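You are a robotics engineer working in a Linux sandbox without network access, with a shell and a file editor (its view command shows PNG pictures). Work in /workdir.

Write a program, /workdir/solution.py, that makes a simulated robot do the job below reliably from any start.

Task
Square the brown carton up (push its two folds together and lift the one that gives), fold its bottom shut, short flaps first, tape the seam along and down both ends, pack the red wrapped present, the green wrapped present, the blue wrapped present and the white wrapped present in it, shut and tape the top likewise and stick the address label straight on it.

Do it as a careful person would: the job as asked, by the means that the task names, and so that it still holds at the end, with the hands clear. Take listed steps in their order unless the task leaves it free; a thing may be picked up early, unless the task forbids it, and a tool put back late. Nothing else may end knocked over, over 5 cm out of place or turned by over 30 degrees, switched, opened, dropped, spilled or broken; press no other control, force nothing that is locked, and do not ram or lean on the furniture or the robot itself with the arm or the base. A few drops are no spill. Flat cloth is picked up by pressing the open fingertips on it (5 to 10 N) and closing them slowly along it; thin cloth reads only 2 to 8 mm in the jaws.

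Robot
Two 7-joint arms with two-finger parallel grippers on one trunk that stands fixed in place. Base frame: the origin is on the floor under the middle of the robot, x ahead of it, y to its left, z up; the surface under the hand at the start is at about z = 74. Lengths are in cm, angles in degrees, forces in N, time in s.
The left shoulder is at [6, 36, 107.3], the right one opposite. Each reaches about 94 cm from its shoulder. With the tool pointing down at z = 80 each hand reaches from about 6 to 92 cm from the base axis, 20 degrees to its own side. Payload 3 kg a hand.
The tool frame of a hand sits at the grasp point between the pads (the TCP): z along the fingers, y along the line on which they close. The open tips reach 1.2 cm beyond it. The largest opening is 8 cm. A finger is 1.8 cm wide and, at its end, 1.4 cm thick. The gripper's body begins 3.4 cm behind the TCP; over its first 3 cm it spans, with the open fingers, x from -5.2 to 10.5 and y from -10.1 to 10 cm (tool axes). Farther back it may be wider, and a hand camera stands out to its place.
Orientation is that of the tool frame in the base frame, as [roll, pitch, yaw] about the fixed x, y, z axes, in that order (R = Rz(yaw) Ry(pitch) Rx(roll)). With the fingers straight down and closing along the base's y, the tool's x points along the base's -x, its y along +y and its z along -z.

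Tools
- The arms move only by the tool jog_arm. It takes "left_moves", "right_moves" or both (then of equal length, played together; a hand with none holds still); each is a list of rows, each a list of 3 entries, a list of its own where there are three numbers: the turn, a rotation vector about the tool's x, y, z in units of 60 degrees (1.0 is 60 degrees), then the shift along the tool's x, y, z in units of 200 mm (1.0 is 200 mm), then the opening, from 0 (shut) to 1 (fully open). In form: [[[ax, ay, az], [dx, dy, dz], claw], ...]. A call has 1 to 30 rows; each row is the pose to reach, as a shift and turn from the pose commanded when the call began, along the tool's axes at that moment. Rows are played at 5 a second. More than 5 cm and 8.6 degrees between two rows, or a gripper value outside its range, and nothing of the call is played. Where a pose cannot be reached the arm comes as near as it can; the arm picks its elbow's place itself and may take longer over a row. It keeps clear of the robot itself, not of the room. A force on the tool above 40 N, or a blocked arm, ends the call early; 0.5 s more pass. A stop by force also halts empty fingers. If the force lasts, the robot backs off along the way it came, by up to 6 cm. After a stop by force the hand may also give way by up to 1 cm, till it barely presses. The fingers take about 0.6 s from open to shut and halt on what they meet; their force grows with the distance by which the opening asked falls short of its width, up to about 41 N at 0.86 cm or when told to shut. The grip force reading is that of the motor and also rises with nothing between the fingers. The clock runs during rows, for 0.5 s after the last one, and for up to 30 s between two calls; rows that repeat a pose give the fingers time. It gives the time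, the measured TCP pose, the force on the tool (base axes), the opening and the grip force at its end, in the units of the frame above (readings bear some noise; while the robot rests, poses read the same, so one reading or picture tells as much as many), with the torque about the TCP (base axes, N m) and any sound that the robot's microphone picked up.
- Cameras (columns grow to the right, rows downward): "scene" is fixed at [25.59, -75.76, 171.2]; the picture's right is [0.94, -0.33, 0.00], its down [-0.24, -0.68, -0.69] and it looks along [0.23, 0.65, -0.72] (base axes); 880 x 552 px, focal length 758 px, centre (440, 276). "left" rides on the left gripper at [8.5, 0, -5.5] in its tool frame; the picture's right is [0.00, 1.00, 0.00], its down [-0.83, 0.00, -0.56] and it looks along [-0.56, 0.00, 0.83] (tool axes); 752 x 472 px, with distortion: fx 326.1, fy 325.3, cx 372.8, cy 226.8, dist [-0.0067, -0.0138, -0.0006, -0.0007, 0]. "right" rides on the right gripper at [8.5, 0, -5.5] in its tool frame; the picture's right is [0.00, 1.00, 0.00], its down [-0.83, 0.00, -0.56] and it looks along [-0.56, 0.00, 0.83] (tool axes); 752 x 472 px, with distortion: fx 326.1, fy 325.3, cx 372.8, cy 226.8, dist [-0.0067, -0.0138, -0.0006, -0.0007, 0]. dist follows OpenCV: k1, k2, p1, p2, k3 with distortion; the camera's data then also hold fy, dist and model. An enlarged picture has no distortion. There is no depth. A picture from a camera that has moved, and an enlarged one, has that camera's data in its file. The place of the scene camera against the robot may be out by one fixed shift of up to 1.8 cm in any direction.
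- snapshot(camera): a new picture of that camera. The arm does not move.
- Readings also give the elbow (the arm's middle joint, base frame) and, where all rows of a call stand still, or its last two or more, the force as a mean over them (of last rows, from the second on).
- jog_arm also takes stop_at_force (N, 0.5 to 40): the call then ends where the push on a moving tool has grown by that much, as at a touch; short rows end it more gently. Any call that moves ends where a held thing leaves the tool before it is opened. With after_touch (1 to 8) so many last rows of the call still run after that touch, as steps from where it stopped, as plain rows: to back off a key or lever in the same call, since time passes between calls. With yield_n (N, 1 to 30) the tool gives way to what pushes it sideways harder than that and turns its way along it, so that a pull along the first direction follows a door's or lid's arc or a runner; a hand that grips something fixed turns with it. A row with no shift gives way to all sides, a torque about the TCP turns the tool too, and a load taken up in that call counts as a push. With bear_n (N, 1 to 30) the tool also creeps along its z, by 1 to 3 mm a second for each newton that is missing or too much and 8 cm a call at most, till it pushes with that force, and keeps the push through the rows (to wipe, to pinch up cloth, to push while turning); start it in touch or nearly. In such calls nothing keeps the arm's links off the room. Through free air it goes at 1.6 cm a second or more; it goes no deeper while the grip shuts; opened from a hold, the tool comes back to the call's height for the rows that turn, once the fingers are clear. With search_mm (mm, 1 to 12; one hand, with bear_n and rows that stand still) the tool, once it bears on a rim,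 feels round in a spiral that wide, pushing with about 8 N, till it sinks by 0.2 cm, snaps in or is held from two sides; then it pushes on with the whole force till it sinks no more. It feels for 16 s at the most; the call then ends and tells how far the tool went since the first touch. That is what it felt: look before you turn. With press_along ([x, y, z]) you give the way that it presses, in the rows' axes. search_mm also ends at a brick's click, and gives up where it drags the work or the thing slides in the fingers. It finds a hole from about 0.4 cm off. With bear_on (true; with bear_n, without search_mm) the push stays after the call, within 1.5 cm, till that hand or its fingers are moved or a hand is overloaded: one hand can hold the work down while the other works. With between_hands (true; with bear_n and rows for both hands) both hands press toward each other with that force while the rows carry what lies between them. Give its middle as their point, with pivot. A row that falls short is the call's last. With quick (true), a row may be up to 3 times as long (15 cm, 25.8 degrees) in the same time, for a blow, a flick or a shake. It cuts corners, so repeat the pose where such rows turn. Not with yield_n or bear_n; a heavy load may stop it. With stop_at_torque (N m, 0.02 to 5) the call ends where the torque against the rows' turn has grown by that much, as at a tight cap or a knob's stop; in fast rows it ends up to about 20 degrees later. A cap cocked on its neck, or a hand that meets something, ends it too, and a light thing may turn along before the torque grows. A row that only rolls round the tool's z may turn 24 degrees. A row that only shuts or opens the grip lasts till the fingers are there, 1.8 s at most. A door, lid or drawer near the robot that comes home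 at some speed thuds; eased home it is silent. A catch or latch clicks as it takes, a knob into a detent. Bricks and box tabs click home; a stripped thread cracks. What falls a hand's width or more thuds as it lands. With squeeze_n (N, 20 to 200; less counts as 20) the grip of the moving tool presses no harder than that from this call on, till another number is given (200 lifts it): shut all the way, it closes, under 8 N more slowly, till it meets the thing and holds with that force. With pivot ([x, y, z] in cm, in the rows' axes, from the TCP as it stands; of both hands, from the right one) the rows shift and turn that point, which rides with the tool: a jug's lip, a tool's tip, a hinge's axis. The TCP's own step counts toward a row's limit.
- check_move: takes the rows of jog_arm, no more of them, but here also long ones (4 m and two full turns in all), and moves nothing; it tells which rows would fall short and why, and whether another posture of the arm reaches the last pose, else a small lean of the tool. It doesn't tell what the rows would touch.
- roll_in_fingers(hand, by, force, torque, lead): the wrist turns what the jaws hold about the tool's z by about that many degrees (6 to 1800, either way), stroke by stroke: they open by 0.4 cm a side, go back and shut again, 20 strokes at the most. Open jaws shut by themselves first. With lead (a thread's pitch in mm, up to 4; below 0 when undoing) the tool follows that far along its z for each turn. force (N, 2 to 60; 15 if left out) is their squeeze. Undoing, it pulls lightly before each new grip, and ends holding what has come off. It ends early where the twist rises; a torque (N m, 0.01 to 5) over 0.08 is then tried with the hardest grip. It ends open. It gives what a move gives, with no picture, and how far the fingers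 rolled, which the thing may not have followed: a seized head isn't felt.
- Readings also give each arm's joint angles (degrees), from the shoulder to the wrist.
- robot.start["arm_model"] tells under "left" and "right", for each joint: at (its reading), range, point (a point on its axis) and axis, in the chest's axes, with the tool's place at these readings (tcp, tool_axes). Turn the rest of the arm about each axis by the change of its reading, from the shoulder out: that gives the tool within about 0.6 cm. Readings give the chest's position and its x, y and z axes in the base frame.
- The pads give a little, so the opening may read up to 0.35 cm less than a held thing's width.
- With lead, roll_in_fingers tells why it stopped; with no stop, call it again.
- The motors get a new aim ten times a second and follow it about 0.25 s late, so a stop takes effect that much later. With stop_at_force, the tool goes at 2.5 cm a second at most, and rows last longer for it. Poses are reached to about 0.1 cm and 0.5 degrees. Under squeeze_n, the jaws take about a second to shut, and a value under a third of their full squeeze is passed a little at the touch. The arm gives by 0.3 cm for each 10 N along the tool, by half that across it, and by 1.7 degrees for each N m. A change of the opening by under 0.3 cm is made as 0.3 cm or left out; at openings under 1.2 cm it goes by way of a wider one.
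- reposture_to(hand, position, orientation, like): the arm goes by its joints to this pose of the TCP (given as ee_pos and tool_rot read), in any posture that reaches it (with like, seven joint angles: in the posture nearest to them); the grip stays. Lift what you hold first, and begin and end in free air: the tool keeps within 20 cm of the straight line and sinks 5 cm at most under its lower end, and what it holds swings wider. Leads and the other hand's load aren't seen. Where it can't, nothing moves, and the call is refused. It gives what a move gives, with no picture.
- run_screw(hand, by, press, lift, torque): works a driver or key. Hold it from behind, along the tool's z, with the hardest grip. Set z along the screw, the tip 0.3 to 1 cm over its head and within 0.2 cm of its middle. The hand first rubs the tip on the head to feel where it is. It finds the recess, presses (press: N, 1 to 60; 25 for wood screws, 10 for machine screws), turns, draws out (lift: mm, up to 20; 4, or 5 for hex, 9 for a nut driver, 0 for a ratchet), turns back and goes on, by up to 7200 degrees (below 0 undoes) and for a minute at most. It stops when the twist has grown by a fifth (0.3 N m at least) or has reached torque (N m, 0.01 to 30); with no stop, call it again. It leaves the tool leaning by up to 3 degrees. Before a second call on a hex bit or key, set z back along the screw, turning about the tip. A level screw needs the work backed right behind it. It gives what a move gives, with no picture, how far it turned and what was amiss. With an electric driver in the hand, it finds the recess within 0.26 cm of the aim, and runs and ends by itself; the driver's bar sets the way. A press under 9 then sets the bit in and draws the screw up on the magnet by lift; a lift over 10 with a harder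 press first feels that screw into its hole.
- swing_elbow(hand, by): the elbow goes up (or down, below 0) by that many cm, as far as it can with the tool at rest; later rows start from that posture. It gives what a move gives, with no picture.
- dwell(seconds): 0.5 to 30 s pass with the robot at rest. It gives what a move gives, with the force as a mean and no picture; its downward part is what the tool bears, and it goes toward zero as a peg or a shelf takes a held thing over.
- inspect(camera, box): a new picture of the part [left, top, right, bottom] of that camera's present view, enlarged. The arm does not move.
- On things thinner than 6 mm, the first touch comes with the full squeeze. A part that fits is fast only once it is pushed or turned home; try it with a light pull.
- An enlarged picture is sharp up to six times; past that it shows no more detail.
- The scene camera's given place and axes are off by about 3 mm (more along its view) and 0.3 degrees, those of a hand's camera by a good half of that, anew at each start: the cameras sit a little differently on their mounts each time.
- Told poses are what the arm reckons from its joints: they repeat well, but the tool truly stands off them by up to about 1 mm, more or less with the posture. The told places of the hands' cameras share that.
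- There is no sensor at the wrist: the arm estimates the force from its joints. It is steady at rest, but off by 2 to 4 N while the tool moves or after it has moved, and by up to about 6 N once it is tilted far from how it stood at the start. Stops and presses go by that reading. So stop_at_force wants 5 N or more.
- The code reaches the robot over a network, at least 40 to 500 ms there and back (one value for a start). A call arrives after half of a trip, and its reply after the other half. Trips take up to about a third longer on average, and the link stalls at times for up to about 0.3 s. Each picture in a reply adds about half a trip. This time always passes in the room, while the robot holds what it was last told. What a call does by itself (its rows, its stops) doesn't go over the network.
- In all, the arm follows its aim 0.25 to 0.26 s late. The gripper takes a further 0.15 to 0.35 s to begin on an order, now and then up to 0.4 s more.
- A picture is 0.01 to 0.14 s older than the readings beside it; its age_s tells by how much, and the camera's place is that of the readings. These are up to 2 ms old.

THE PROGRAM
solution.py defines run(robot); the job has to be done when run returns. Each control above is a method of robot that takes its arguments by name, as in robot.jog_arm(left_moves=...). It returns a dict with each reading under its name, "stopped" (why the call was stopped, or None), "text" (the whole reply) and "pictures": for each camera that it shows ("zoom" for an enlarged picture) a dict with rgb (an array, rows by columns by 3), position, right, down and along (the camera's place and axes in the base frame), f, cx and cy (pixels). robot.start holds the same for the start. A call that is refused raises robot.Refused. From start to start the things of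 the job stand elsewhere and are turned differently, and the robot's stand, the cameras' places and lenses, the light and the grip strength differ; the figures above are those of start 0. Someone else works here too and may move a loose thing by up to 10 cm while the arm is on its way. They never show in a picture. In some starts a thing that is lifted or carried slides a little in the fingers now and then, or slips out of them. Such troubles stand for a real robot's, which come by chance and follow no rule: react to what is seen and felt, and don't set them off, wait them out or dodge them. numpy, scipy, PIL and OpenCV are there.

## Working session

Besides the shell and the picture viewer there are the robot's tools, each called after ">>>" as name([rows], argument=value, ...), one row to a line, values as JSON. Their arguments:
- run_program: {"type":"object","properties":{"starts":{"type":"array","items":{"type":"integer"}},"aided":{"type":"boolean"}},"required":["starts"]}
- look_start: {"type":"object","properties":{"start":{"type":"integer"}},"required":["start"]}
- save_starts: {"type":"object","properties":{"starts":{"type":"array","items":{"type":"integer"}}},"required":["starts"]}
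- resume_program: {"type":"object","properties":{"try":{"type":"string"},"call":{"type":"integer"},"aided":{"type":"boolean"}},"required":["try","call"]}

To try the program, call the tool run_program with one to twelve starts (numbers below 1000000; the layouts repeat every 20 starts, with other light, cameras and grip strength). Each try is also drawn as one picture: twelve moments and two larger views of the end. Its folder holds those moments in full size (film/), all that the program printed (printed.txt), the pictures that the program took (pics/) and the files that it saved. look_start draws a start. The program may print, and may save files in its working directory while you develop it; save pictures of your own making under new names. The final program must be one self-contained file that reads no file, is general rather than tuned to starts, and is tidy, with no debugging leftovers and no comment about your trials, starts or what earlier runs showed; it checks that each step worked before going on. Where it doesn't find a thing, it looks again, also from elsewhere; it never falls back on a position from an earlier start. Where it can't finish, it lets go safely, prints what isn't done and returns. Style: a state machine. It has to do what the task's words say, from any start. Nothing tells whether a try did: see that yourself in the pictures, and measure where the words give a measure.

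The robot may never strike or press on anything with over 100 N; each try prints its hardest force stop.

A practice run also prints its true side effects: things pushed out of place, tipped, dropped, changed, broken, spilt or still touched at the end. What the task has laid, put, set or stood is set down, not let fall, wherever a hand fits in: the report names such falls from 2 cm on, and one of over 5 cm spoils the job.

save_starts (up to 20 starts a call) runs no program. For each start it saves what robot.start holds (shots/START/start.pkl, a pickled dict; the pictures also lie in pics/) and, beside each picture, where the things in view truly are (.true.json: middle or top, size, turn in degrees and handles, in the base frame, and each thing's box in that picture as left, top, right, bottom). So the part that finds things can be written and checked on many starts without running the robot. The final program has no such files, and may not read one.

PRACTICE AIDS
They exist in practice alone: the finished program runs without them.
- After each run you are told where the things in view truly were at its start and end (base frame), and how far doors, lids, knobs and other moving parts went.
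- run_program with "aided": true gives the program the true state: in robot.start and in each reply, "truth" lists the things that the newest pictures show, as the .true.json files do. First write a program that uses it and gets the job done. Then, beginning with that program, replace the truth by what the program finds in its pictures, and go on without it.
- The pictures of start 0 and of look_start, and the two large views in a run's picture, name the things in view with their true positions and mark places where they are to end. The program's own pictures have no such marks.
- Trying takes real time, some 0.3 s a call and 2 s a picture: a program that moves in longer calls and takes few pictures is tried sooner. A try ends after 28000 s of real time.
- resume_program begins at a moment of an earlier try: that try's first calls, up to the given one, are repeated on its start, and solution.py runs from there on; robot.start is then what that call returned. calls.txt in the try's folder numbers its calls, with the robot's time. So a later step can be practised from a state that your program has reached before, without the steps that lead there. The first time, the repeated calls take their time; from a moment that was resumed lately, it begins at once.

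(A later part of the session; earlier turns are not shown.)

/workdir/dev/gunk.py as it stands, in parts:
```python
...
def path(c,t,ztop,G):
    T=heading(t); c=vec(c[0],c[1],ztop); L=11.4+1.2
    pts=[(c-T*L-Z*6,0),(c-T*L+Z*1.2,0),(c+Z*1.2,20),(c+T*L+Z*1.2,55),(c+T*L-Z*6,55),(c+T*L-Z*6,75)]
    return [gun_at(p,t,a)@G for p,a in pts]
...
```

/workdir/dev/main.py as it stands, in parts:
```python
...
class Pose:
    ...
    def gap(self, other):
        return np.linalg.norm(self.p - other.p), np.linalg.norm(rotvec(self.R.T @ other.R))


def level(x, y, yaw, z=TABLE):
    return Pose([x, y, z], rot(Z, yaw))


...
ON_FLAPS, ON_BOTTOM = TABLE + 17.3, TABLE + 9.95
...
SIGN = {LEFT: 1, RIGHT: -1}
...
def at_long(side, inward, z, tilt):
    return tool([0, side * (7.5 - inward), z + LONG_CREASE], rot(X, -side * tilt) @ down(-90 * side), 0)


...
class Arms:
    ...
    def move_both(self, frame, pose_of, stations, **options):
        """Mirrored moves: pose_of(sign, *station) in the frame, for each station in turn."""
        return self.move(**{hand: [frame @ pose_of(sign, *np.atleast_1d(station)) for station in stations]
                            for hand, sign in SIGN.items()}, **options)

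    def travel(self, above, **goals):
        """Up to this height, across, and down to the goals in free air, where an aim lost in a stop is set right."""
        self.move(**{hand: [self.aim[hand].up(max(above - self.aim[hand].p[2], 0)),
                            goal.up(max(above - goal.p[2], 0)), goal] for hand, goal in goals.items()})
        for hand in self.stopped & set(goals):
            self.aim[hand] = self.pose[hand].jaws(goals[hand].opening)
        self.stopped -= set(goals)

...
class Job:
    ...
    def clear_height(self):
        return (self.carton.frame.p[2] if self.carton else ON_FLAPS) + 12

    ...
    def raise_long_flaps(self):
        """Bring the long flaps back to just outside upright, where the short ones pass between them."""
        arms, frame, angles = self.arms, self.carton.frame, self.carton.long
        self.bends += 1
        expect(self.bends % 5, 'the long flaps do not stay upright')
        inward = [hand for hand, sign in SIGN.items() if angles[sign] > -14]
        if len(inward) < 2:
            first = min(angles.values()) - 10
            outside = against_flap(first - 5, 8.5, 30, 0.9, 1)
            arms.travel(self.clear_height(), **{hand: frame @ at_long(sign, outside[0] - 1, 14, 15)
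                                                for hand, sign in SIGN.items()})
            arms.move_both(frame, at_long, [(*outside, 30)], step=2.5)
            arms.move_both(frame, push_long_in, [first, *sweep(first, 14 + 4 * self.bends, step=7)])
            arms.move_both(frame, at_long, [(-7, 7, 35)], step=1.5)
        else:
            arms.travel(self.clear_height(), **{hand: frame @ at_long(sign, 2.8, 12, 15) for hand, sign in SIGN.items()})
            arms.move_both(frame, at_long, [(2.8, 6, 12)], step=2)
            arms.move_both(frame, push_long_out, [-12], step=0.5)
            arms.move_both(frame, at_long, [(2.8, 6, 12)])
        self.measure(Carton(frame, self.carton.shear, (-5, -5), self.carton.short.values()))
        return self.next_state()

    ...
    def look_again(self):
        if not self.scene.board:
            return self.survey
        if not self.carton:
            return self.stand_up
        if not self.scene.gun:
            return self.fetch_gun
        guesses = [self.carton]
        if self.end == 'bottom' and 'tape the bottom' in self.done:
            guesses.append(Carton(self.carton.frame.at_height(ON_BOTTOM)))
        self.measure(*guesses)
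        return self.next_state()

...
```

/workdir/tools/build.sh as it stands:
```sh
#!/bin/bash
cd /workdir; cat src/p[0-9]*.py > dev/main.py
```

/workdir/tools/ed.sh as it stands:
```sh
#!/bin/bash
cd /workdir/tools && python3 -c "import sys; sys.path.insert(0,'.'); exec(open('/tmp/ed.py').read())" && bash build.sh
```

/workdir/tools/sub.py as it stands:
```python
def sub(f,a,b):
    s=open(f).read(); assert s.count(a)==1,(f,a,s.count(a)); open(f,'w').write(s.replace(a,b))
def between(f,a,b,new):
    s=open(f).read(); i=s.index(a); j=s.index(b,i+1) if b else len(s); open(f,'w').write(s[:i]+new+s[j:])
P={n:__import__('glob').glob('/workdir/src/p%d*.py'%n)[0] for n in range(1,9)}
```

```bash
cd /workdir; cat src/p5*.py src/p7*.py
```

```text
# ---------------------------------------------------------------- hand poses

TIP = vec(0, 0, 1.2)
TIP_EDGE = vec(0.9, 0, 1.2)
CAMERA = Pose([8.5, 0, -5.5], np.column_stack([(0, 1, 0), (-0.8268, 0, -0.5625), (-0.5625, 0, 0.8268)]))
WRIST = vec(0, 0, -21)
SIGN = {LEFT: 1, RIGHT: -1}
SHOULDER = {LEFT: vec(6, 36, 107.3), RIGHT: vec(6, -36, 107.3)}
EASY_REACH = (36, 73)


def tool(point, R, opening=None, offset=TIP):
    """The hand pose that puts its fingertips (or another point of it) there."""
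    return Pose(np.asarray(point, float) - R @ offset, R, opening)


def facing(pose):
    """The yaw of a hand that points about down."""
    return bearing(-pose.R[:, 0])


def leaning(yaw, lean):
    """Like down(yaw), with the hand leaning away from its camera."""
    return down(yaw) @ rot(Y, lean)


def aim_camera(position, target, up):
    along = unit(np.subtract(target, position))
    downward = unit(along * (up @ along) - up)
    return Pose(position, np.column_stack([np.cross(downward, along), downward, along])) @ CAMERA.inv()


def within_reach(hand, pose):
    """The pose, shifted on the level if it is too far from the shoulder or too near to it."""
    offset = pose @ WRIST - SHOULDER[hand]
    distance = np.hypot(*offset[:2])
    wanted = np.clip(distance, *np.sqrt(np.maximum(np.square(EASY_REACH) - offset[2] ** 2, 0)))
    return pose.moved(vec(*offset[:2], 0) * (wanted / distance - 1))


def overlook(sign, centre, z, yaw=65):
    """Fingers down beside the centre, on the left (+1) or right, the camera looking across it."""
    return Pose([*(centre[:2] - 13 * heading(-sign * yaw)[:2]), z], down(-sign * yaw), 8)


# In the flat carton's frame; sign +1 is the fold beside the short panel, the one that gives.

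FLAT_HALF, FLAT_CREASE = 18.5, vec(3.5, 0, 0.35)
FOLD_CONTACT = vec(-0.9, 0, 0.5)


def beside_fold(sign, gap, z=1.4):
    return Pose([-sign * (FLAT_HALF + 0.9 + gap), 0, z], down(90 - 90 * sign), 4)


def fold_lifted(angle, preload):
    return beside_fold(1, -preload).moved(22 * vec(1 - cos(angle), 0, sin(angle)))


def folds_opened(sign, corner, roll, tilt):
    """At a fold while the tube, opened to this corner angle, rolls on its lower crease."""
    if sign > 0:
        point = vec(-22 * cos(corner - roll) - 0.5, 0, 22 * sin(corner - roll))
        lean = rot(X, -0.25 * tilt) @ rot(Y, -0.83 * tilt)  # askew, or the left wrist would come straight
    else:
        point, lean = vec(15 * cos(roll) + 0.1, 0, 15 * sin(roll) + 0.5), rot(Y, tilt)
    return tool(FLAT_CREASE + point, lean @ down(90 - 90 * sign), 4, FOLD_CONTACT)


def at_lying_flap(out, rise, pitch=62, opening=5):
    """In a frame on the crease of the lying tube's upper bottom flap, x into the tube."""
    return Pose([-out, 0, rise], rot(Y, -pitch) @ down(-90), opening)


# In the standing carton's frame.

def against_flap(angle, radius, tilt, half_width, face):
    """(inward, up) from the crease of a fingertip that touches a flap's outer (+1) or inner (-1) face."""
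    normal, corner = vec(cos(angle), -sin(angle)), half_width * vec(cos(tilt), sin(tilt))
    on_flap = radius * vec(sin(angle), cos(angle)) - (face + 1) * SKIN * normal
    return on_flap - face * corner * np.clip(3 * normal @ corner, -1, 1)


def at_short(end, inward, z):
    """Shut fingers over a short flap; the long flap passes between them and the camera."""
    return tool([end * (11 - inward), 3.7, z], rot(Y, 35 * end) @ down(-90), 0)


def push_short(end, angle):
    return at_short(end, *against_flap(angle, np.interp(angle, (90, 128), (4.5, 4)), 35, 1.4, 1))


def at_long(side, inward, z, tilt):
    return tool([0, side * (7.5 - inward), z + LONG_CREASE], rot(X, -side * tilt) @ down(-90 * side), 0)


def push_long_in(side, angle):
    radius, tilt = np.interp(angle, (-20, 0, 50, 90), (7, 6.5, 6.5, 5)), np.interp(angle, (30, 90), (35, 50))
    return at_long(side, *against_flap(angle, radius, tilt, 0.9, 1), tilt)


def push_long_out(side, angle):
    return at_long(side, *against_flap(angle, 6, 10, 0.9, -1), 10)


def on_long_flap(angle, radius):
    """(distance from the seam, height) of a point on a long flap's outer face."""
    return (HALF_WIDTH - radius * sin(angle) + SKIN * cos(angle),
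            LONG_CREASE + radius * cos(angle) + SKIN * sin(angle))


def pinch_right_flap(angle):
    return Pose([0, -HALF_WIDTH + 5.5 * sin(angle), 5.9], down(0), 4)


def press_short_flaps(x, z, lean):
    """One finger on each short flap, close to the left long flap."""
    return tool([x, 4.4 + z * sin(lean), z], rot(X, -lean) @ down(-90), 8)


def on_long_edge(side, angle, rise=-0.5, tilt=None):
    """Shut fingertips on a long flap's free edge: pushing its face instead would tip the carton over."""
    tilt = tilt or np.interp(angle, (0, 40, 60, 90), (20, 35, 35, 55))
    (y, z), slope = on_long_flap(angle, FLAP - 0.9), max(tilt, 90 - angle)
    return tool([-2.8 * side, side * (y - 0.9 * cos(slope)), z + 0.9 * sin(slope) + rise],
                rot(X, -side * tilt) @ down(-90 * side), 0)


def on_long_flaps(angle, rise=0):
    """At the near end, one finger on each long flap."""
    y, z = on_long_flap(angle, 5.3)
    return tool([-7, 0, z + rise], rot(Y, -15) @ down(0), min(2 * y, 8), TIP_EDGE)


def hold_beside_tape(rise):
    return tool([5, 4.5, LID + rise], rot(X, -25) @ down(-90), 5, TIP_EDGE)


GUN_GRIP = Pose([-4.1, -1.77, 0], leaning(0, 8), 0)
GUN_BESIDE_WALL = -(HALF_WIDTH + SKIN + 4)


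def gun_raised(share):
    """In the frame in which the gun lies: raised about its nose and rolled, so that it does not sag in the jaws."""
    R, nose = rot(Y, 20 * share) @ rot(X, 55 * share), GUN_ROLLER - 2.9 * Z
    return tool(nose + np.hypot(*R[:2, 2]) * Z, R, offset=nose)


def gun_way(first, last):
    """The gun's frames from one to the other, with its roller on a straight line."""
    roller = Pose(GUN_ROLLER)
    return [(first @ roller).toward(last @ roller, share) @ roller.inv() for share in np.linspace(0, 1, 7)]


def gun_on_lid(x, rise, tilt, y=0):
    """The gun's frame with its roller's axis at x on the seam, the handle tilted toward -x."""
    return tool([x, y, LID + rise], rot(Y, -tilt) @ np.column_stack([-Z, X, -Y]), offset=GUN_ROLLER)


def on_gun_roll(gun, yaw, lean):
    """Shut fingertips on top of the roll of a gun that lies flat, leans or stands on its rim."""
    top = min(2.6 / max(abs(gun.R[2, 2]), 0.1), 5.4 / max(np.hypot(*gun.R[:2, 2]), 0.1))
    hub = gun @ (GUN_HUB.mean(0) * (1, 1, 0))
    return tool(hub + top * Z, rot(np.cross(hub - SHOULDER[RIGHT], Z), lean) @ down(yaw), 0)


def on_gun_tail(lean, twist, back=0):
    """In the gun's frame: at the end of its handle, where the gun can swing between the pads."""
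    return tool([-13.2, -1.77, 0], leaning(0, lean) @ rot(Z, twist), 6, (0.4 + back) * Z)


def lay_by_tail(slope, lean, twist):
    """In the frame in which the gun is to lie: its nose is on the table and its handle this far from upright."""
    rise = 29.6 * cos(slope) + 3.1 * sin(slope) - 2.9
    return Pose([15.4 - 28.6 * sin(slope), -1.77, rise], leaning(0, lean) @ rot(Z, twist), 0)


FLIP_GRIP_Z, FLIP_Z, FLIP_END_Z = TABLE + 11.2, TABLE + 18.5, TABLE + 6.7


def squeeze_wall(side, z, turn, gap):
    """Open fingertips on a long wall of a carton turned about its cross axis; z counts from the frame."""
    tilt = 15 * cos(turn)
    point = [0, side * (HALF_WIDTH + SKIN + gap + 0.9 * abs(sin(tilt))), 0]
    return Pose([0, 0, z], rot(Y, turn)) @ tool(point, rot(X, -side * (90 - tilt)) @ down(-90 * side), 8)


def lay_label(angle, opening=0, back=0):
    """Holding the label's near end while the rest, standing on its far end, is tipped to this angle."""
    bend = [5.2 - 7.6 * cos(angle), 3.6, LID + 7.6 * sin(angle)]
    return tool(bend, rot(Y, -38 - 12 * angle / 57) @ down(-90), opening, TIP + (2.4 + back) * Z)


def under_label(inward, rise, opening):
    """In the label's frame, with the lower finger's tip this far past its free end."""
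    return tool([LABEL[0, 0] + inward, 0, rise], rot(Y, -50) @ down(-90), opening, TIP - opening / 2 * Y)


# ---------------------------------------------------------------- the robot

class Trouble(Exception):
    """A step did not work."""


class Slip(Trouble):
    """What a hand carried has left it."""


class Arms:
    """Moves the hands through poses in the base frame and keeps their readings."""

    def __init__(self, robot):
        self.robot, self.sounds, self.table_colour = robot, [], {}
        self.read(robot.start)
        self.aim, self.trail, self.stopped = dict(self.pose), [], set()

    def read(self, reply):
        self.sounds += str(reply.get('heard') or '').replace(',', ' ').split()
        if 'left_ee_pos' in reply:
            self.pose = {hand: Pose(reply[f'{hand}_ee_pos'],
                                    Rotation.from_euler('xyz', reply[f'{hand}_tool_rot'], degrees=True).as_matrix(),
                                    reply[f'{hand}_opening']) for hand in HANDS}
            self.force = {hand: np.array(reply[f'{hand}_force']) for hand in HANDS}
            self.squeeze = {hand: reply[f'{hand}_grasp_force'] for hand in HANDS}
            self.joints = {hand: np.array(reply[f'{hand}_joint angles']) for hand in HANDS}

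    def call(self, tool_name, **arguments):
        try:
            reply = getattr(self.robot, tool_name)(**arguments)
        except self.robot.Refused as refusal:
            raise Trouble(f'{tool_name} was refused: {refusal}')
        self.read(reply)
        return reply

    def rows(self, paths, step, turn):
        """The hands' paths in step with each other, cut into rows of at most step cm and turn degrees."""
        rows = [dict(self.aim)]
        for index in range(max(map(len, paths.values()))):
            start = rows[-1]
            goal = {**start, **{hand: path[min(index, len(path) - 1)] for hand, path in paths.items()}}
            count = int(np.ceil(max(max(np.divide(start[hand].gap(goal[hand]), (step, turn))) for hand in paths)
                                - 1e-6)) or 1
            rows += [{hand: start[hand].toward(goal[hand], share) for hand in HANDS}
                     for share in np.arange(1, count + 1) / count]
        return rows[1:]

    def move(self, left=None, right=None, step=3.5, turn=8, **options):
        """Go through these poses; True if stop_at_force ended the move at a touch."""
        paths = {hand: path if isinstance(path, list) else [path]
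                 for hand, path in zip(HANDS, (left, right)) if path is not None}
        rows = self.rows(paths, step, turn)
        for part in np.array_split(rows, -(-len(rows) // 30)):
            moves = {f'{hand}_moves': [self.jog_row(hand, row[hand]) for row in part] for hand in paths}
            reply = self.call('jog_arm', **moves, **options)
            problem = reply['stopped'] or next((key for key in reply if 'out of reach' in key), None)
            passed = [self.aim, *part]
            if not problem:
                self.trail += passed[:-1]
                self.aim = dict(part[-1])
                continue
            nearest = np.argmin([sum(row[hand].gap(self.pose[hand])[0] for hand in paths) for row in passed])
            self.trail += passed[:nearest]
            self.stopped.update(paths)
            self.aim = {**self.aim, **{hand: self.pose[hand].jaws(passed[nearest][hand].opening) for hand in paths}}
            if 'as much as was asked' in problem:
                return True
            raise (Slip if 'left the tool' in problem else Trouble)(problem.split(';')[0])
        return False

    def jog_row(self, hand, pose):
        change = self.aim[hand].inv() @ pose
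        return [(rotvec(change.R) / 60).tolist(), (change.p / 20).tolist(), float(np.clip(pose.opening / 8, 0, 1))]

    def move_both(self, frame, pose_of, stations, **options):
        """Mirrored moves: pose_of(sign, *station) in the frame, for each station in turn."""
        return self.move(**{hand: [frame @ pose_of(sign, *np.atleast_1d(station)) for station in stations]
                            for hand, sign in SIGN.items()}, **options)

    def travel(self, above, **goals):
        """Up to this height, across, and down to the goals in free air, where an aim lost in a stop is set right."""
        self.move(**{hand: [self.aim[hand].up(max(above - self.aim[hand].p[2], 0)),
                            goal.up(max(above - goal.p[2], 0)), goal] for hand, goal in goals.items()})
        for hand in self.stopped & set(goals):
            self.aim[hand] = self.pose[hand].jaws(goals[hand].opening)
        self.stopped -= set(goals)

    @contextmanager
    def carrying(self):
        """Should a move fail in here, what the hands still hold is taken back the way it came."""
        self.trail = []
        try:
            yield
        except Trouble as trouble:
            if self.trail and not isinstance(trouble, Slip):
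                self.move(**{hand: [row[hand] for row in self.trail[::-1]] for hand in HANDS}, stop_at_force=15)
            raise

    def withdraw(self, hand, height):
        """Open the fingers if they hold something, feel back along them and rise to this height."""
        aim, width = self.aim[hand], self.pose[hand].opening
        if aim.p[2] < height - 1:
            if aim.opening < width - 0.1:
                self.grip(hand, width + 1.5)
            self.move(**{hand: self.aim[hand].moved(-6 * aim.R[:, 2])}, stop_at_force=15)
            self.move(**{hand: self.aim[hand].up(max(height - self.aim[hand].p[2], 0))}, step=1.5)

    def grip(self, hand, opening, **options):
        """The opening that the fingers come to."""
        self.move(**{hand: self.aim[hand].jaws(opening)}, **options)
        return self.pose[hand].opening

    def unwind(self):
        """With the fingers down in free air: bring arms that have wound themselves up back to elbow up."""
        for hand, sign in SIGN.items():
            aim, third = self.aim[hand], 10 + 10 * sign
            if abs(self.joints[hand][2] - third) > 25 or abs(self.joints[hand][4]) > 60:
                like = [0, 10, third, 115, 0, 55, float(sign * facing(aim) + 20)]
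                self.call('reposture_to', hand=hand, position=aim.p.tolist(), like=like,
                          orientation=Rotation.from_matrix(aim.R).as_euler('xyz', degrees=True).tolist())

    def look(self, hand, hidden=()):
        other = LEFT if hand == RIGHT else RIGHT
        picture = self.call('snapshot', camera=hand)['pictures'][hand]
        view = View(picture, hand_at(self.pose[hand])[:3] + hand_at(self.pose[other]) + list(hidden))
        if hand not in self.table_colour:
            self.table_colour[hand] = view.table_colour()
        view.balance(self.table_colour[hand])
        return view
```

```bash
cd /workdir; cat src/p6*.py; cat dev/probe.py; cat dev/gap.py
```

```text
# ---------------------------------------------------------------- room to work in

WALL = box((0, 120), (0, 50), (0, 100))
LEAFLET = box((0, 15), (-21, 21), (0, 28.2))


def cloud(solids):
    """Points about 1.5 cm apart on the lines between each solid's corners, as far as they are low enough to hit."""
    points = []
    for solid in solids:
        first, second = np.triu_indices(len(solid))
        shares = np.linspace(0, 1, 7)[:, None, None]
        points.append((solid[first] * shares + solid[second] * (1 - shares)).reshape(-1, 3))
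    points = np.concatenate(points)
    rim = np.concatenate(solids)
    points = np.vstack([rim, points[np.unique(np.floor(points / 2.5), axis=0, return_index=True)[1]]])
    return points[points[:, 2] < TABLE + 30]


class Scene:
    """Where the things around the carton are."""

    def __init__(self):
        self.edge = self.right_end = self.left_end = None
        self.leaflet = self.gun = self.label = self.feeder = self.board = None
        self.presents = {}

    def small_things(self):
        things = [(self.feeder, FEEDER), (self.label, UNDER_LABEL), (self.board, BOARD)]
        things += [(self.gun, part) for part in (GUN_HANDLE, GUN_ROLL, GUN_NOSE)]
        things += [(present.frame, present_solid(present.size)) for present in self.presents.values() if present]
        return [(frame, solid) for frame, solid in things if frame is not None]

    def obstacles(self):
        things = self.small_things() + [(level(0, self.left_end, 0), WALL)]
        if self.leaflet:
            things.append((self.leaflet @ Pose([0, 0, 0], rot(Y, LEAFLET_LEAN)), LEAFLET))
        return things

    def clearances(self, points, carton=None):
        """Distance of the points from each obstacle, below 0 inside it."""
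        distances = []
        for frame, solid in self.obstacles() + (carton.parts() if carton else []):
            local = frame.inv() @ points
            beyond = np.maximum(solid.min(0) - local, local - solid.max(0))
            if solid is GUN_ROLL:
                beyond = np.c_[np.hypot(*(local - solid.mean(0))[:, :2].T) - 5.4, beyond[:, 2]]
            distances.append((np.linalg.norm(np.maximum(beyond, 0), axis=1) + np.minimum(beyond.max(1), 0)).min())
        return np.array(distances)

    def crowding(self, points, carton=None, room=2.5):
        return np.sum(np.maximum(room - self.clearances(points, carton), 0) ** 2)

    def best_place(self, poses, solids, yaws, wish):
        """(x, y, yaw) of a level frame in which these (hand, pose) pairs and solids have room and easy reach."""
        points = cloud(solids + [solid for _, pose in poses for solid in hand_at(pose)])
        wrists = np.array([pose @ WRIST for _, pose in poses])
        shoulders = np.array([SHOULDER[hand] for hand, _ in poses])

        def comfort(p):
            frame = level(*p, 0)
            reach = np.linalg.norm(frame @ wrists - shoulders, axis=1)
            from_other = np.hypot(*(frame @ wrists - shoulders * (1, -1, 1))[:, :2].T)
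            excess = vec((EASY_REACH[0] - reach.min()) / 4, (reach.max() - EASY_REACH[1]) / 3, 26 - from_other.min(),
                         self.edge + 15 - p[0], yaws[0] - p[2], p[2] - yaws[1])
            detour = np.sum(((p - wish) / (30, 30, 60)) ** 2)
            return -self.crowding(frame @ points) - np.sum(np.maximum(excess, 0) ** 2) - detour
        starts = box(self.edge + np.arange(15, 30, 4), wish[1] + np.arange(-12, 13, 4), np.linspace(*yaws, 4))
        tries = [climb(comfort, start, (2, 2, 4), 3) for start in sorted(starts, key=comfort)[-3:]]
        return max(tries, key=lambda result: result[1])[0]

    def place_for_squaring(self, flat):
        table = level(0, 0, 0)
        poses = [(hand, table @ beside_fold(sign, 1)) for hand, sign in SIGN.items()]
        poses.append((LEFT, level(-1, -5, 90, TABLE + 14) @ at_lying_flap(12, 0)))
        return level(*self.best_place(poses, [table @ FLAT], (-95, -72), vec(*flat.p[:2], -85)))

    def risk(self, poses, carton):
        """Under 1 if the right arm has room and reach for these poses."""
        solids, excess = [], []
        for pose in poses:
            wrist, hand = pose @ WRIST, hand_at(pose)
            reach, elbow = np.linalg.norm(wrist - SHOULDER[RIGHT]), (wrist + SHOULDER[RIGHT]) / 2 + 6 * Z
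            solids += hand + [np.vstack([end + 5 * CORNERS for end in (wrist, elbow)])]
            excess += [3 * (TABLE + 0.3 - np.concatenate(hand)[:, 2].min()), (33 - reach) / 2, reach - 76,
                       (abs(wrap(facing(pose) - 40)) - 130) / 5, 20 * (0.6 + pose.R[2, 2])]
        return self.crowding(cloud(solids), carton, 1.2) + np.sum(np.maximum(excess, 0) ** 2)

    def safest(self, options, poses_of, carton):
        """The option with the most upright hand among those that are safe, None if there is none."""
        options = sorted(options, key=lambda option: poses_of(*option)[0].R[2, 2])
        return next((option for option in options if self.risk(poses_of(*option), carton) < 1), None)

    def pull_for(self, gun, home, carton):
        """How to shift a fallen gun: off its rim, out from behind the carton, or toward its place."""
        away, solids = -carton.frame.R[:, 1], gun_solids(gun)
        if abs(gun.R[2, 2]) < 0.5:
            side = -8 * unit(gun.R[:, 2] * (1, 1, 0))
            return min((side, -side), key=lambda way: self.crowding(cloud(solids) + way, carton, 1) - way @ side / 50)
        beside = min((np.concatenate(solids) - carton.frame.p) @ away)
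        if beside < 10:
            return away * (14 - beside)
        way = (home.p - gun.p) * (1, 1, 0)
        way += away * max(18 - beside - way @ away, 0)
        return way * min(1, 15 / np.linalg.norm(way))

    def way_to_slide(self, flat, goal):
        """Frames of the flat carton on a way that bends round what it would meet."""
        outline = cloud([FLAT])

        def way(bend):
            return [flat.toward(goal, share).moved(vec(*bend, 0) * sin(180 * share))
                    for share in np.linspace(0, 1, 13)[1:]]
        bend, _ = climb(lambda b: -sum(self.crowding(frame @ outline) for frame in way(b)) - b @ b / 4,
                        (0, 0), (2, 2), 2)
        return way(bend)

    def place_for_taping(self, z, wish):
        """For the bottom, with the carton on its flaps, there must also be room to turn it over."""
        frame = level(0, 0, 0, z)
        guns = frame @ [gun_on_lid(*at) for at in ((14, -6, 0, GUN_BESIDE_WALL), (14, -6, 0), (12.4, 2.8, 0),
                                                   (-12, -5, 66), (-15, -5, 30), (-15, -4, 10, GUN_BESIDE_WALL))]
        poses = [(RIGHT, gun @ GUN_GRIP) for gun in guns]
        solids = [solid for gun in guns for solid in gun_solids(gun)] + [drum(0, 0, 14, (TABLE, TABLE + 8))]
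        if z == ON_FLAPS:
            poses += [(hand, squeeze_wall(sign, height, turn, 1.5)) for hand, sign in SIGN.items()
                      for height, turn in ((FLIP_GRIP_Z, 0), (FLIP_END_Z, 180))]
            solids.append(box((-11, 11), (-15.5, 15.5), (TABLE + 6, TABLE + 10)))
        return level(*self.best_place(poses, solids, (0, 21 if z == ON_FLAPS else 28), vec(*wish[:2], 15)), z)
"""Instrumentation around dev/main.py: log.txt (calls), brief.txt (states, estimates vs truth), look_N.pkl, state_N.pkl."""
import sys, glob, pickle, shutil, time, traceback, os, numpy as np
import main as M
from gap import armgap
from main import *
class S: state=''; n=0; t=0; truth={}; now={}; elbow=0; looks=[]; minm=(99,'')
LOG=open('log.txt','a'); BR=open('brief.txt','a')
def log(*a): print(*a,file=LOG,flush=True)
def brief(*a): print(*a,file=BR,flush=True); log('==',*a)
r1=lambda v,d=1: str(np.round(np.asarray(v,float),d).tolist()).replace(' ','')
ri=lambda v: str(np.round(np.asarray(v,float)).astype(int).tolist()).replace(' ','')
RANGE=np.array([[-164,164],[-99,99],[-164,164],[6,174],[-164,164],[-33,179],[-209,119]])
def key(t): return t['name']+(str(t['size'][0]) if t['name']=='wrapped present' else '')
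call0=Arms.call
def call(self,name,**k):
    S.n+=1; f=sys._getframe(1); where=[]
    while f:
        if isinstance(f.f_locals.get('self'),Job) and f.f_code.co_name not in('run','f'): where.append('%s:%d'%(f.f_code.co_name,f.f_lineno))
        f=f.f_back
    try: r=call0(self,name,**k)
    except Trouble as e: brief(f'#{S.n} REFUSED',where[:2],str(e)[:200]); raise
    S.t=r.get('t',S.t)
    if r.get('truth'): S.now={key(t):t for t in r['truth']}; S.truth.update(S.now)
    if name in('snapshot','inspect'): log(f'#{S.n} {name} {k.get("camera")}',' '.join(where[:2])); return r
    hands=[h for h in HANDS if h+'_moves' in k or k.get('hand')==h]
    extra=[str(r['stopped'])[:130]] if r.get('stopped') else []
    extra+=[k_+':'+str(v)[:120] for k_,v in r.items() if 'out of reach' in k_ or k_=='heard' and v]
    o=[f'#{S.n} t{S.t:.0f}',name[:3] if name!='jog_arm' else '',' '.join(where[:2])]
    for h in hands:
        if S.state=='tape' and h==RIGHT: o.append('roller'+r1(S.job.carton.frame.inv()@self.pose[h]@GUN_GRIP.inv()@GUN_ROLLER-LID*Z,2)+'FK'+ri(self.force[h]@S.job.carton.frame.R)+('B' if 'bear_n' in k else '')+'M'+r1(np.array(r['right_moment'])@S.job.carton.frame.R,2))
        o.append(f'| {h[0]}{r1(self.pose[h].p)} F{ri(self.force[h])} o{self.pose[h].opening} g{r[h+"_grasp_force"]:.0f} q{ri(self.joints[h])}')
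        m=np.minimum(self.joints[h]-RANGE[:,0],RANGE[:,1]-self.joints[h])
        if m.min()<S.minm[0]: S.minm=(round(m.min()),f'{h[0]}J{m.argmin()+1}#{S.n}')
    g=armgap(self.joints[LEFT],self.joints[RIGHT])
    if g[0]<2.5: extra.append('armgap %.1f %s'%g)
    S.elbow=max(S.elbow,r['left_elbow'][1]); log(*o,*extra)
    odd=[e for e in extra if 'as much as was asked' not in e and not set(e[6:].replace(',',' ').split())<={'rip','snap'}]
    big=[h[0]+ri(self.force[h]) for h in HANDS if np.linalg.norm(self.force[h])>19]
    if odd or big: brief(f'#{S.n}',where[:2],*odd,*big)
    return r
Arms.call=call
from gap import gap as handgap
rows0=Arms.rows
def rows(self,paths,step,turn):
    R=rows0(self,paths,step,turn); worst=(3,'')
    for row in R[::2]+R[-1:]:
        p={**self.aim,**row}
        if p[LEFT].gap(p[RIGHT])[0]<32: worst=min(worst,handgap(p[LEFT],p[RIGHT],worst[0]))
    if worst[0]<2.2 and 'fold_short' not in S.state: brief(f'#{S.n+1} gap',*worst)
    return R
Arms.rows=rows
look0=Arms.look
def look(self,hand,hidden=()):
    v=look0(self,hand,hidden); v.n=S.n
    pickle.dump(dict(hand=hand,pose=self.pose,hidden=list(hidden),colour=self.table_colour[hand],truth=S.now,position=v.position),open(f'look_{S.n}.pkl','wb'))
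    return v
Arms.look=look
def true_carton(T,like):
    try:
        f=vec(*T['brown carton']['centre']); yaw=T['brown carton']['yaw']; th=T['brown carton left wall']['now']
        b=vec(*T['brown carton back wall']['centre']); c=(f+b)/2
    except KeyError: return None
    return c,wrap(yaw-like,180)+like,th
def flaps(T,z):
    e='bottom' if z>88 else 'top'
    return ri([T.get(f'brown carton {w} {e} flap',{}).get('now',999) for w in('front','back','left','right')])
fit0=M.fit_carton
def fitc(views,guess):
    a,c,m=fit0(views,guess); c.match=m; S.last=c if not getattr(S,'last',None) or a>S.area else S.last; S.area=max(a,getattr(S,'area',-1e9)); return a,c,m
M.fit_carton=fitc
best0=M.best_carton
def best(views,guesses):
    S.last=None; S.area=-1e9; got=best0(views,guesses); c=S.last; m=c.match; p=c.params(); T=S.truth; tc=true_carton(T,p[2])
    o=[f' #{S.n} carton',r1(p[:3]),'z%.0f'%c.frame.p[2],'sh%.0f'%p[3],'L'+ri(p[4:6]),'S'+ri(p[6:]),'m%.2f'%m]
    if tc: o+=['| err',r1(c.frame.R.T@(c.frame.p-tc[0]-4.7*Z)),'%.1f'%(p[2]-tc[1]),'th%.0f'%tc[2],flaps(T,c.frame.p[2])]
    brief(*o); pickle.dump(dict(looks=[v.n for v in views],guesses=guesses,got=c,truth=dict(T)),open(f'fit_{S.n}.pkl','wb')); return got
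M.best_carton=best
def spy(name,truth):
    f0=getattr(M,name)
    def f(*a,**k):
        r=r0=f0(*a,**k)
        if isinstance(r,Present):
            if not np.allclose(r.size,PRESENTS[a[1]]): brief('  tumbled',a[1],r.size)
            r=r.frame
        try: e=truth(r,*a)
        except Exception as x: e=''
        if e is not None: brief(f' #{S.n}',name,a[1] if name=='find_present' else '','NONE' if r is None else (r1([*r.p[:2],r.yaw]) if isinstance(r,Pose) else r1(r)),e)
        return r0
    setattr(M,name,f)
def off(r,k,turn=0,per=360,d=(0,0,0),quiet=True):
    t=S.truth[k]; c=level(*t['centre'][:2],t['yaw'])@vec(*d)
    if r is None: return 'true'+r1(t['centre'])+str(t['yaw'])+' tilt'+str(t.get('tilt'))
    e=[r.p[0]-c[0],r.p[1]-c[1],wrap(r.yaw-t['yaw']-turn,per)]
    return None if quiet and max(map(abs,e[:2]))<0.5 and abs(e[2])<2.5 else 'err'+r1(e)+' z%.1f'%t['centre'][2]
spy('find_flat_carton',lambda r,*a: off(r,'brown carton',d=(7.5,0,0),quiet=False))
spy('find_lying_carton',lambda r,*a: r1(S.truth['brown carton']['centre'])+str(S.truth['brown carton']['yaw'])+' th%.0f'%S.truth['brown carton left wall']['now'])
spy('find_gun',lambda r,*a: off(r,'red tape gun'))
spy('find_label',lambda r,*a: off(r,'address label',90))
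spy('find_label_on_lid',lambda r,*a: off(r,'address label',90,180,quiet=False)+' tilt%d'%S.truth['address label']['tilt'])
spy('find_present',lambda r,v,n,*a: off(r,'wrapped present%.1f'%PRESENTS[n][0],0,90 if n=='green' else 180))
fallen0=M.find_fallen_gun
def fallen(views,guess=None):
    t0=time.time(); g=fallen0(views,guess); t=S.truth.get('red tape gun')
    brief(f' #{S.n} fallen','NONE' if g is None else r1(g.p)+' x'+r1(g.R[:,0],2)+' z'+r1(g.R[:,2],2),'true',t and (t['centre'],t['yaw'],t.get('tilt')),[v.n for v in views],'%.0fs'%(time.time()-t0)); return g
M.find_fallen_gun=fallen
def stowed(job):
    K=job.carton.frame.at_height(TABLE); o=[]
    for n,s in PRESENTS.items():
        t=S.truth.get('wrapped present%.1f'%s[0])
        if t and f'pack the {n} present' in job.done: o.append(n[0]+r1(K.inv()@vec(*t['centre']))+'t%d'%t['tilt'])
    return ' '.join(o)
STATES='survey slide_carton square stand_up fold_short_flaps fold_long_flaps hold_flaps_shut take_gun fetch_gun tape check_taped turn_over open_long_flaps pack raise_long_flaps take_label stick_label park look_again'.split()
SOURCE=None
class Stop(BaseException): pass
def run(robot,stop=None,states=STATES,first=None):
    shutil.copy(M.__file__,'main_used.py'); job=S.job=Job(robot); state='survey'; t0=time.time()
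    S.t=robot.start['t']
    if S.t>0.5:
        for f in sorted(glob.glob('/workdir/runs/*/state_*_*.pkl'),key=os.path.getmtime,reverse=True):
            if abs(float(f[:-4].split('_')[-1])-S.t)<1.5 and (not SOURCE or SOURCE in f):
                d=pickle.load(open(f,'rb'))
                if all(d['arms']['pose'][h].gap(job.arms.pose[h])[0]<0.3 for h in HANDS): break
        else: raise SystemExit('no saved state')
        job.__dict__.update(d['job']); job.arms.__dict__.update(d['arms']); S.n=d['n']; S.truth=d['truth']; state=first or d['state']
    def wrap_state(name):
        f0=getattr(Job,name)
        def f(self):
            pickle.dump(dict(job={k:v for k,v in self.__dict__.items() if k!='arms'},arms={k:v for k,v in self.arms.__dict__.items() if k!='robot'},n=S.n,truth=S.truth,state=name),open('state_%d_%.1f.pkl'%(S.n,S.t),'wb'))
            brief(f'>{name} #{S.n} t{S.t:.0f}',stowed(self) if name in('raise_long_flaps','take_label') else '')
            S.state=name
            if stop and stop(name,self): raise Stop
            try: return f0(self)
            except Trouble as e: brief(f'TROUBLE #{S.n}',name,str(e)[:150]); raise
        f.__name__=name; setattr(Job,name,f)
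    for name in states: wrap_state(name)
    try: job.run(getattr(job,state))
    except Stop: pass
    except Exception: brief(traceback.format_exc()[-900:]); raise
    finally: brief(f'END #{S.n} t{S.t:.0f} real{time.time()-t0:.0f} elbow{S.elbow:.0f}/{job.scene.left_end or 0:.0f} margin{S.minm} done{len(job.done)}')
from main import *
from scipy.optimize import nnls
NAMES='f1 f2 body box cam wrist'.split()
def dist(A,B):
    D=(A[:,None]-B[None]).reshape(-1,3)
    w,_=nnls(np.vstack([D.T,1e3*np.ones(len(D))]),vec(0,0,0,1e3),maxiter=3000); return np.linalg.norm(w@D/w.sum())
def gap(L,R,limit=6):
    best=(limit,'')
    for a,A in zip(NAMES,hand_at(L)):
        for b,B in zip(NAMES,hand_at(R)):
            ca,cb=A.mean(0),B.mean(0); u=unit(cb-ca)
            if (B@u).min()-(A@u).max()>best[0]: continue
            d=dist(A[::2] if a=='wrist' else A,B[::2] if b=='wrist' else B)
            if d<best[0]: best=(round(d,1),a+'-'+b)
    return best
import pickle
AM=pickle.load(open('/workdir/shots/0/start.pkl','rb'))['arm_model']
def joints_at(h,q):
    m=AM[h]; R=np.eye(3); p=np.zeros(3); P=[];A=[]
    for i in range(7):
        a=unit(m['axis'][i]); c=np.array(m['point'][i]); P.append(R@c+p+vec(0,0,107.28)); A.append(R@a)
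        Q=rot(a,q[i]-m['at'][i]); p=p+R@(c-Q@c); R=R@Q
    return np.array(P),np.array(A),Pose(R@np.array(m['tcp'])+p+vec(0,0,107.28),R@np.array(m['tool_axes']).T,4)
def links(h,q):
    P,A,T=joints_at(h,q); z=T.R[:,2]
    return dict(upper=np.array([P[1],P[3]]),fore=np.array([P[3],P[5]-20*A[4]*np.sign(A[4]@(P[5]-P[3])),P[5]]),j6=np.array([P[5]-4*A[5],P[5]+4*A[5],T.p-21*z]),j7=np.array([T.p-26*z,T.p-14*z]),cam=hand_at(T)[4],body=hand_at(T)[2])
RAD=dict(upper=6.5,fore=6,j6=5,j7=4.5,cam=0,body=0)
def armgap(ql,qr):
    L,R=links(LEFT,ql),links(RIGHT,qr)
    return min((round(dist(L[a],R[b])-RAD[a]-RAD[b],1),a+'-'+b) for a in L for b in R if RAD[a]+RAD[b]>0)
```

```bash
cd /workdir; cat > /tmp/ed.py <<'EOF'
from sub import *
sub(P[8],"""            arms.travel(self.clear_height(), **{hand: frame @ at_long(sign, 2.8, 12, 15) for hand, sign in SIGN.items()})
            arms.move_both(frame, at_long, [(2.8, 6, 12)], step=2)
            arms.move_both(frame, push_long_out, [-12], step=0.5)
            arms.move_both(frame, at_long, [(2.8, 6, 12)])""","""            arms.travel(self.clear_height(), **{hand: frame @ at_long(sign, 2.7, 12, 22) for hand, sign in SIGN.items()})
            arms.move_both(frame, at_long, [(2.7, 6.2, 22)], step=2)
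            arms.move_both(frame, push_long_out, [-12], step=0.5)
            arms.move_both(frame, at_long, [(2, 6.2, 18)])""")
sub(P[8],"""        if not self.scene.gun:
            return self.fetch_gun""","""        if not self.scene.gun and self.setbacks['fetch_gun'] < 8:
            return self.fetch_gun""")
EOF
tools/ed.sh; cd dev; python3 -c "
from main import *
from gap import gap
F=level(55,-8,10,ON_BOTTOM)
for st in ((2.7,12,22),(2.7,6.2,22),(2,6.2,18),(2,5.5,15),(2,11,15)): print(st,gap(F@at_long(1,*st),F@at_long(-1,*st)))
"; cd ..; grep -h '^>take_gun' runs/062_start1{27,31,37,32}/brief.txt; grep -h ' g[0-9]*' runs/062_start1{27,31,37,32,33,30}/log.txt | grep grip_gun | grep -o ' o2.* g[0-9]*' | awk '{print $2}' | tr '\n' ' '
```

```text
(2.7, 12, 22) (np.float64(3.7), 'box-box')
(2.7, 6.2, 22) (np.float64(3.7), 'box-box')
(2, 6.2, 18) (np.float64(4.1), 'box-box')
(2, 5.5, 15) (np.float64(3.4), 'box-box')
(2, 11, 15) (np.float64(3.4), 'box-box')
>take_gun #99 t206 
>take_gun #128 t264 
>take_gun #347 t692 
>take_gun #381 t760 
>take_gun #78 t184 
>take_gun #108 t253 
>take_gun #311 t692 
>take_gun #363 t811 
>take_gun #392 t873 
>take_gun #421 t935 
>take_gun #75 t191 
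>take_gun #290 t703 
>take_gun #75 t163 
>take_gun #104 t225 
>take_gun #133 t287 
>take_gun #162 t348 
>take_gun #191 t410 
>take_gun #220 t471 
>take_gun #249 t534 
g42 g41 g42 g42 g27 g27 g27 g27 g27 g28 g23 g23 g24 g25 g25 g25 g25 g25 g25 g24 g25 g25 g24 g24 g24 g24 g24 
```

```bash
cd /workdir; cat > solution.py <<'EOF'
import sys; sys.path.insert(0,'/workdir/dev')
import probe
def run(robot):
    probe.run(robot,stop=lambda name,job: name=='turn_over' or name=='look_again' and sum(job.setbacks.values())>5)
EOF
```

```text
(no output)
```

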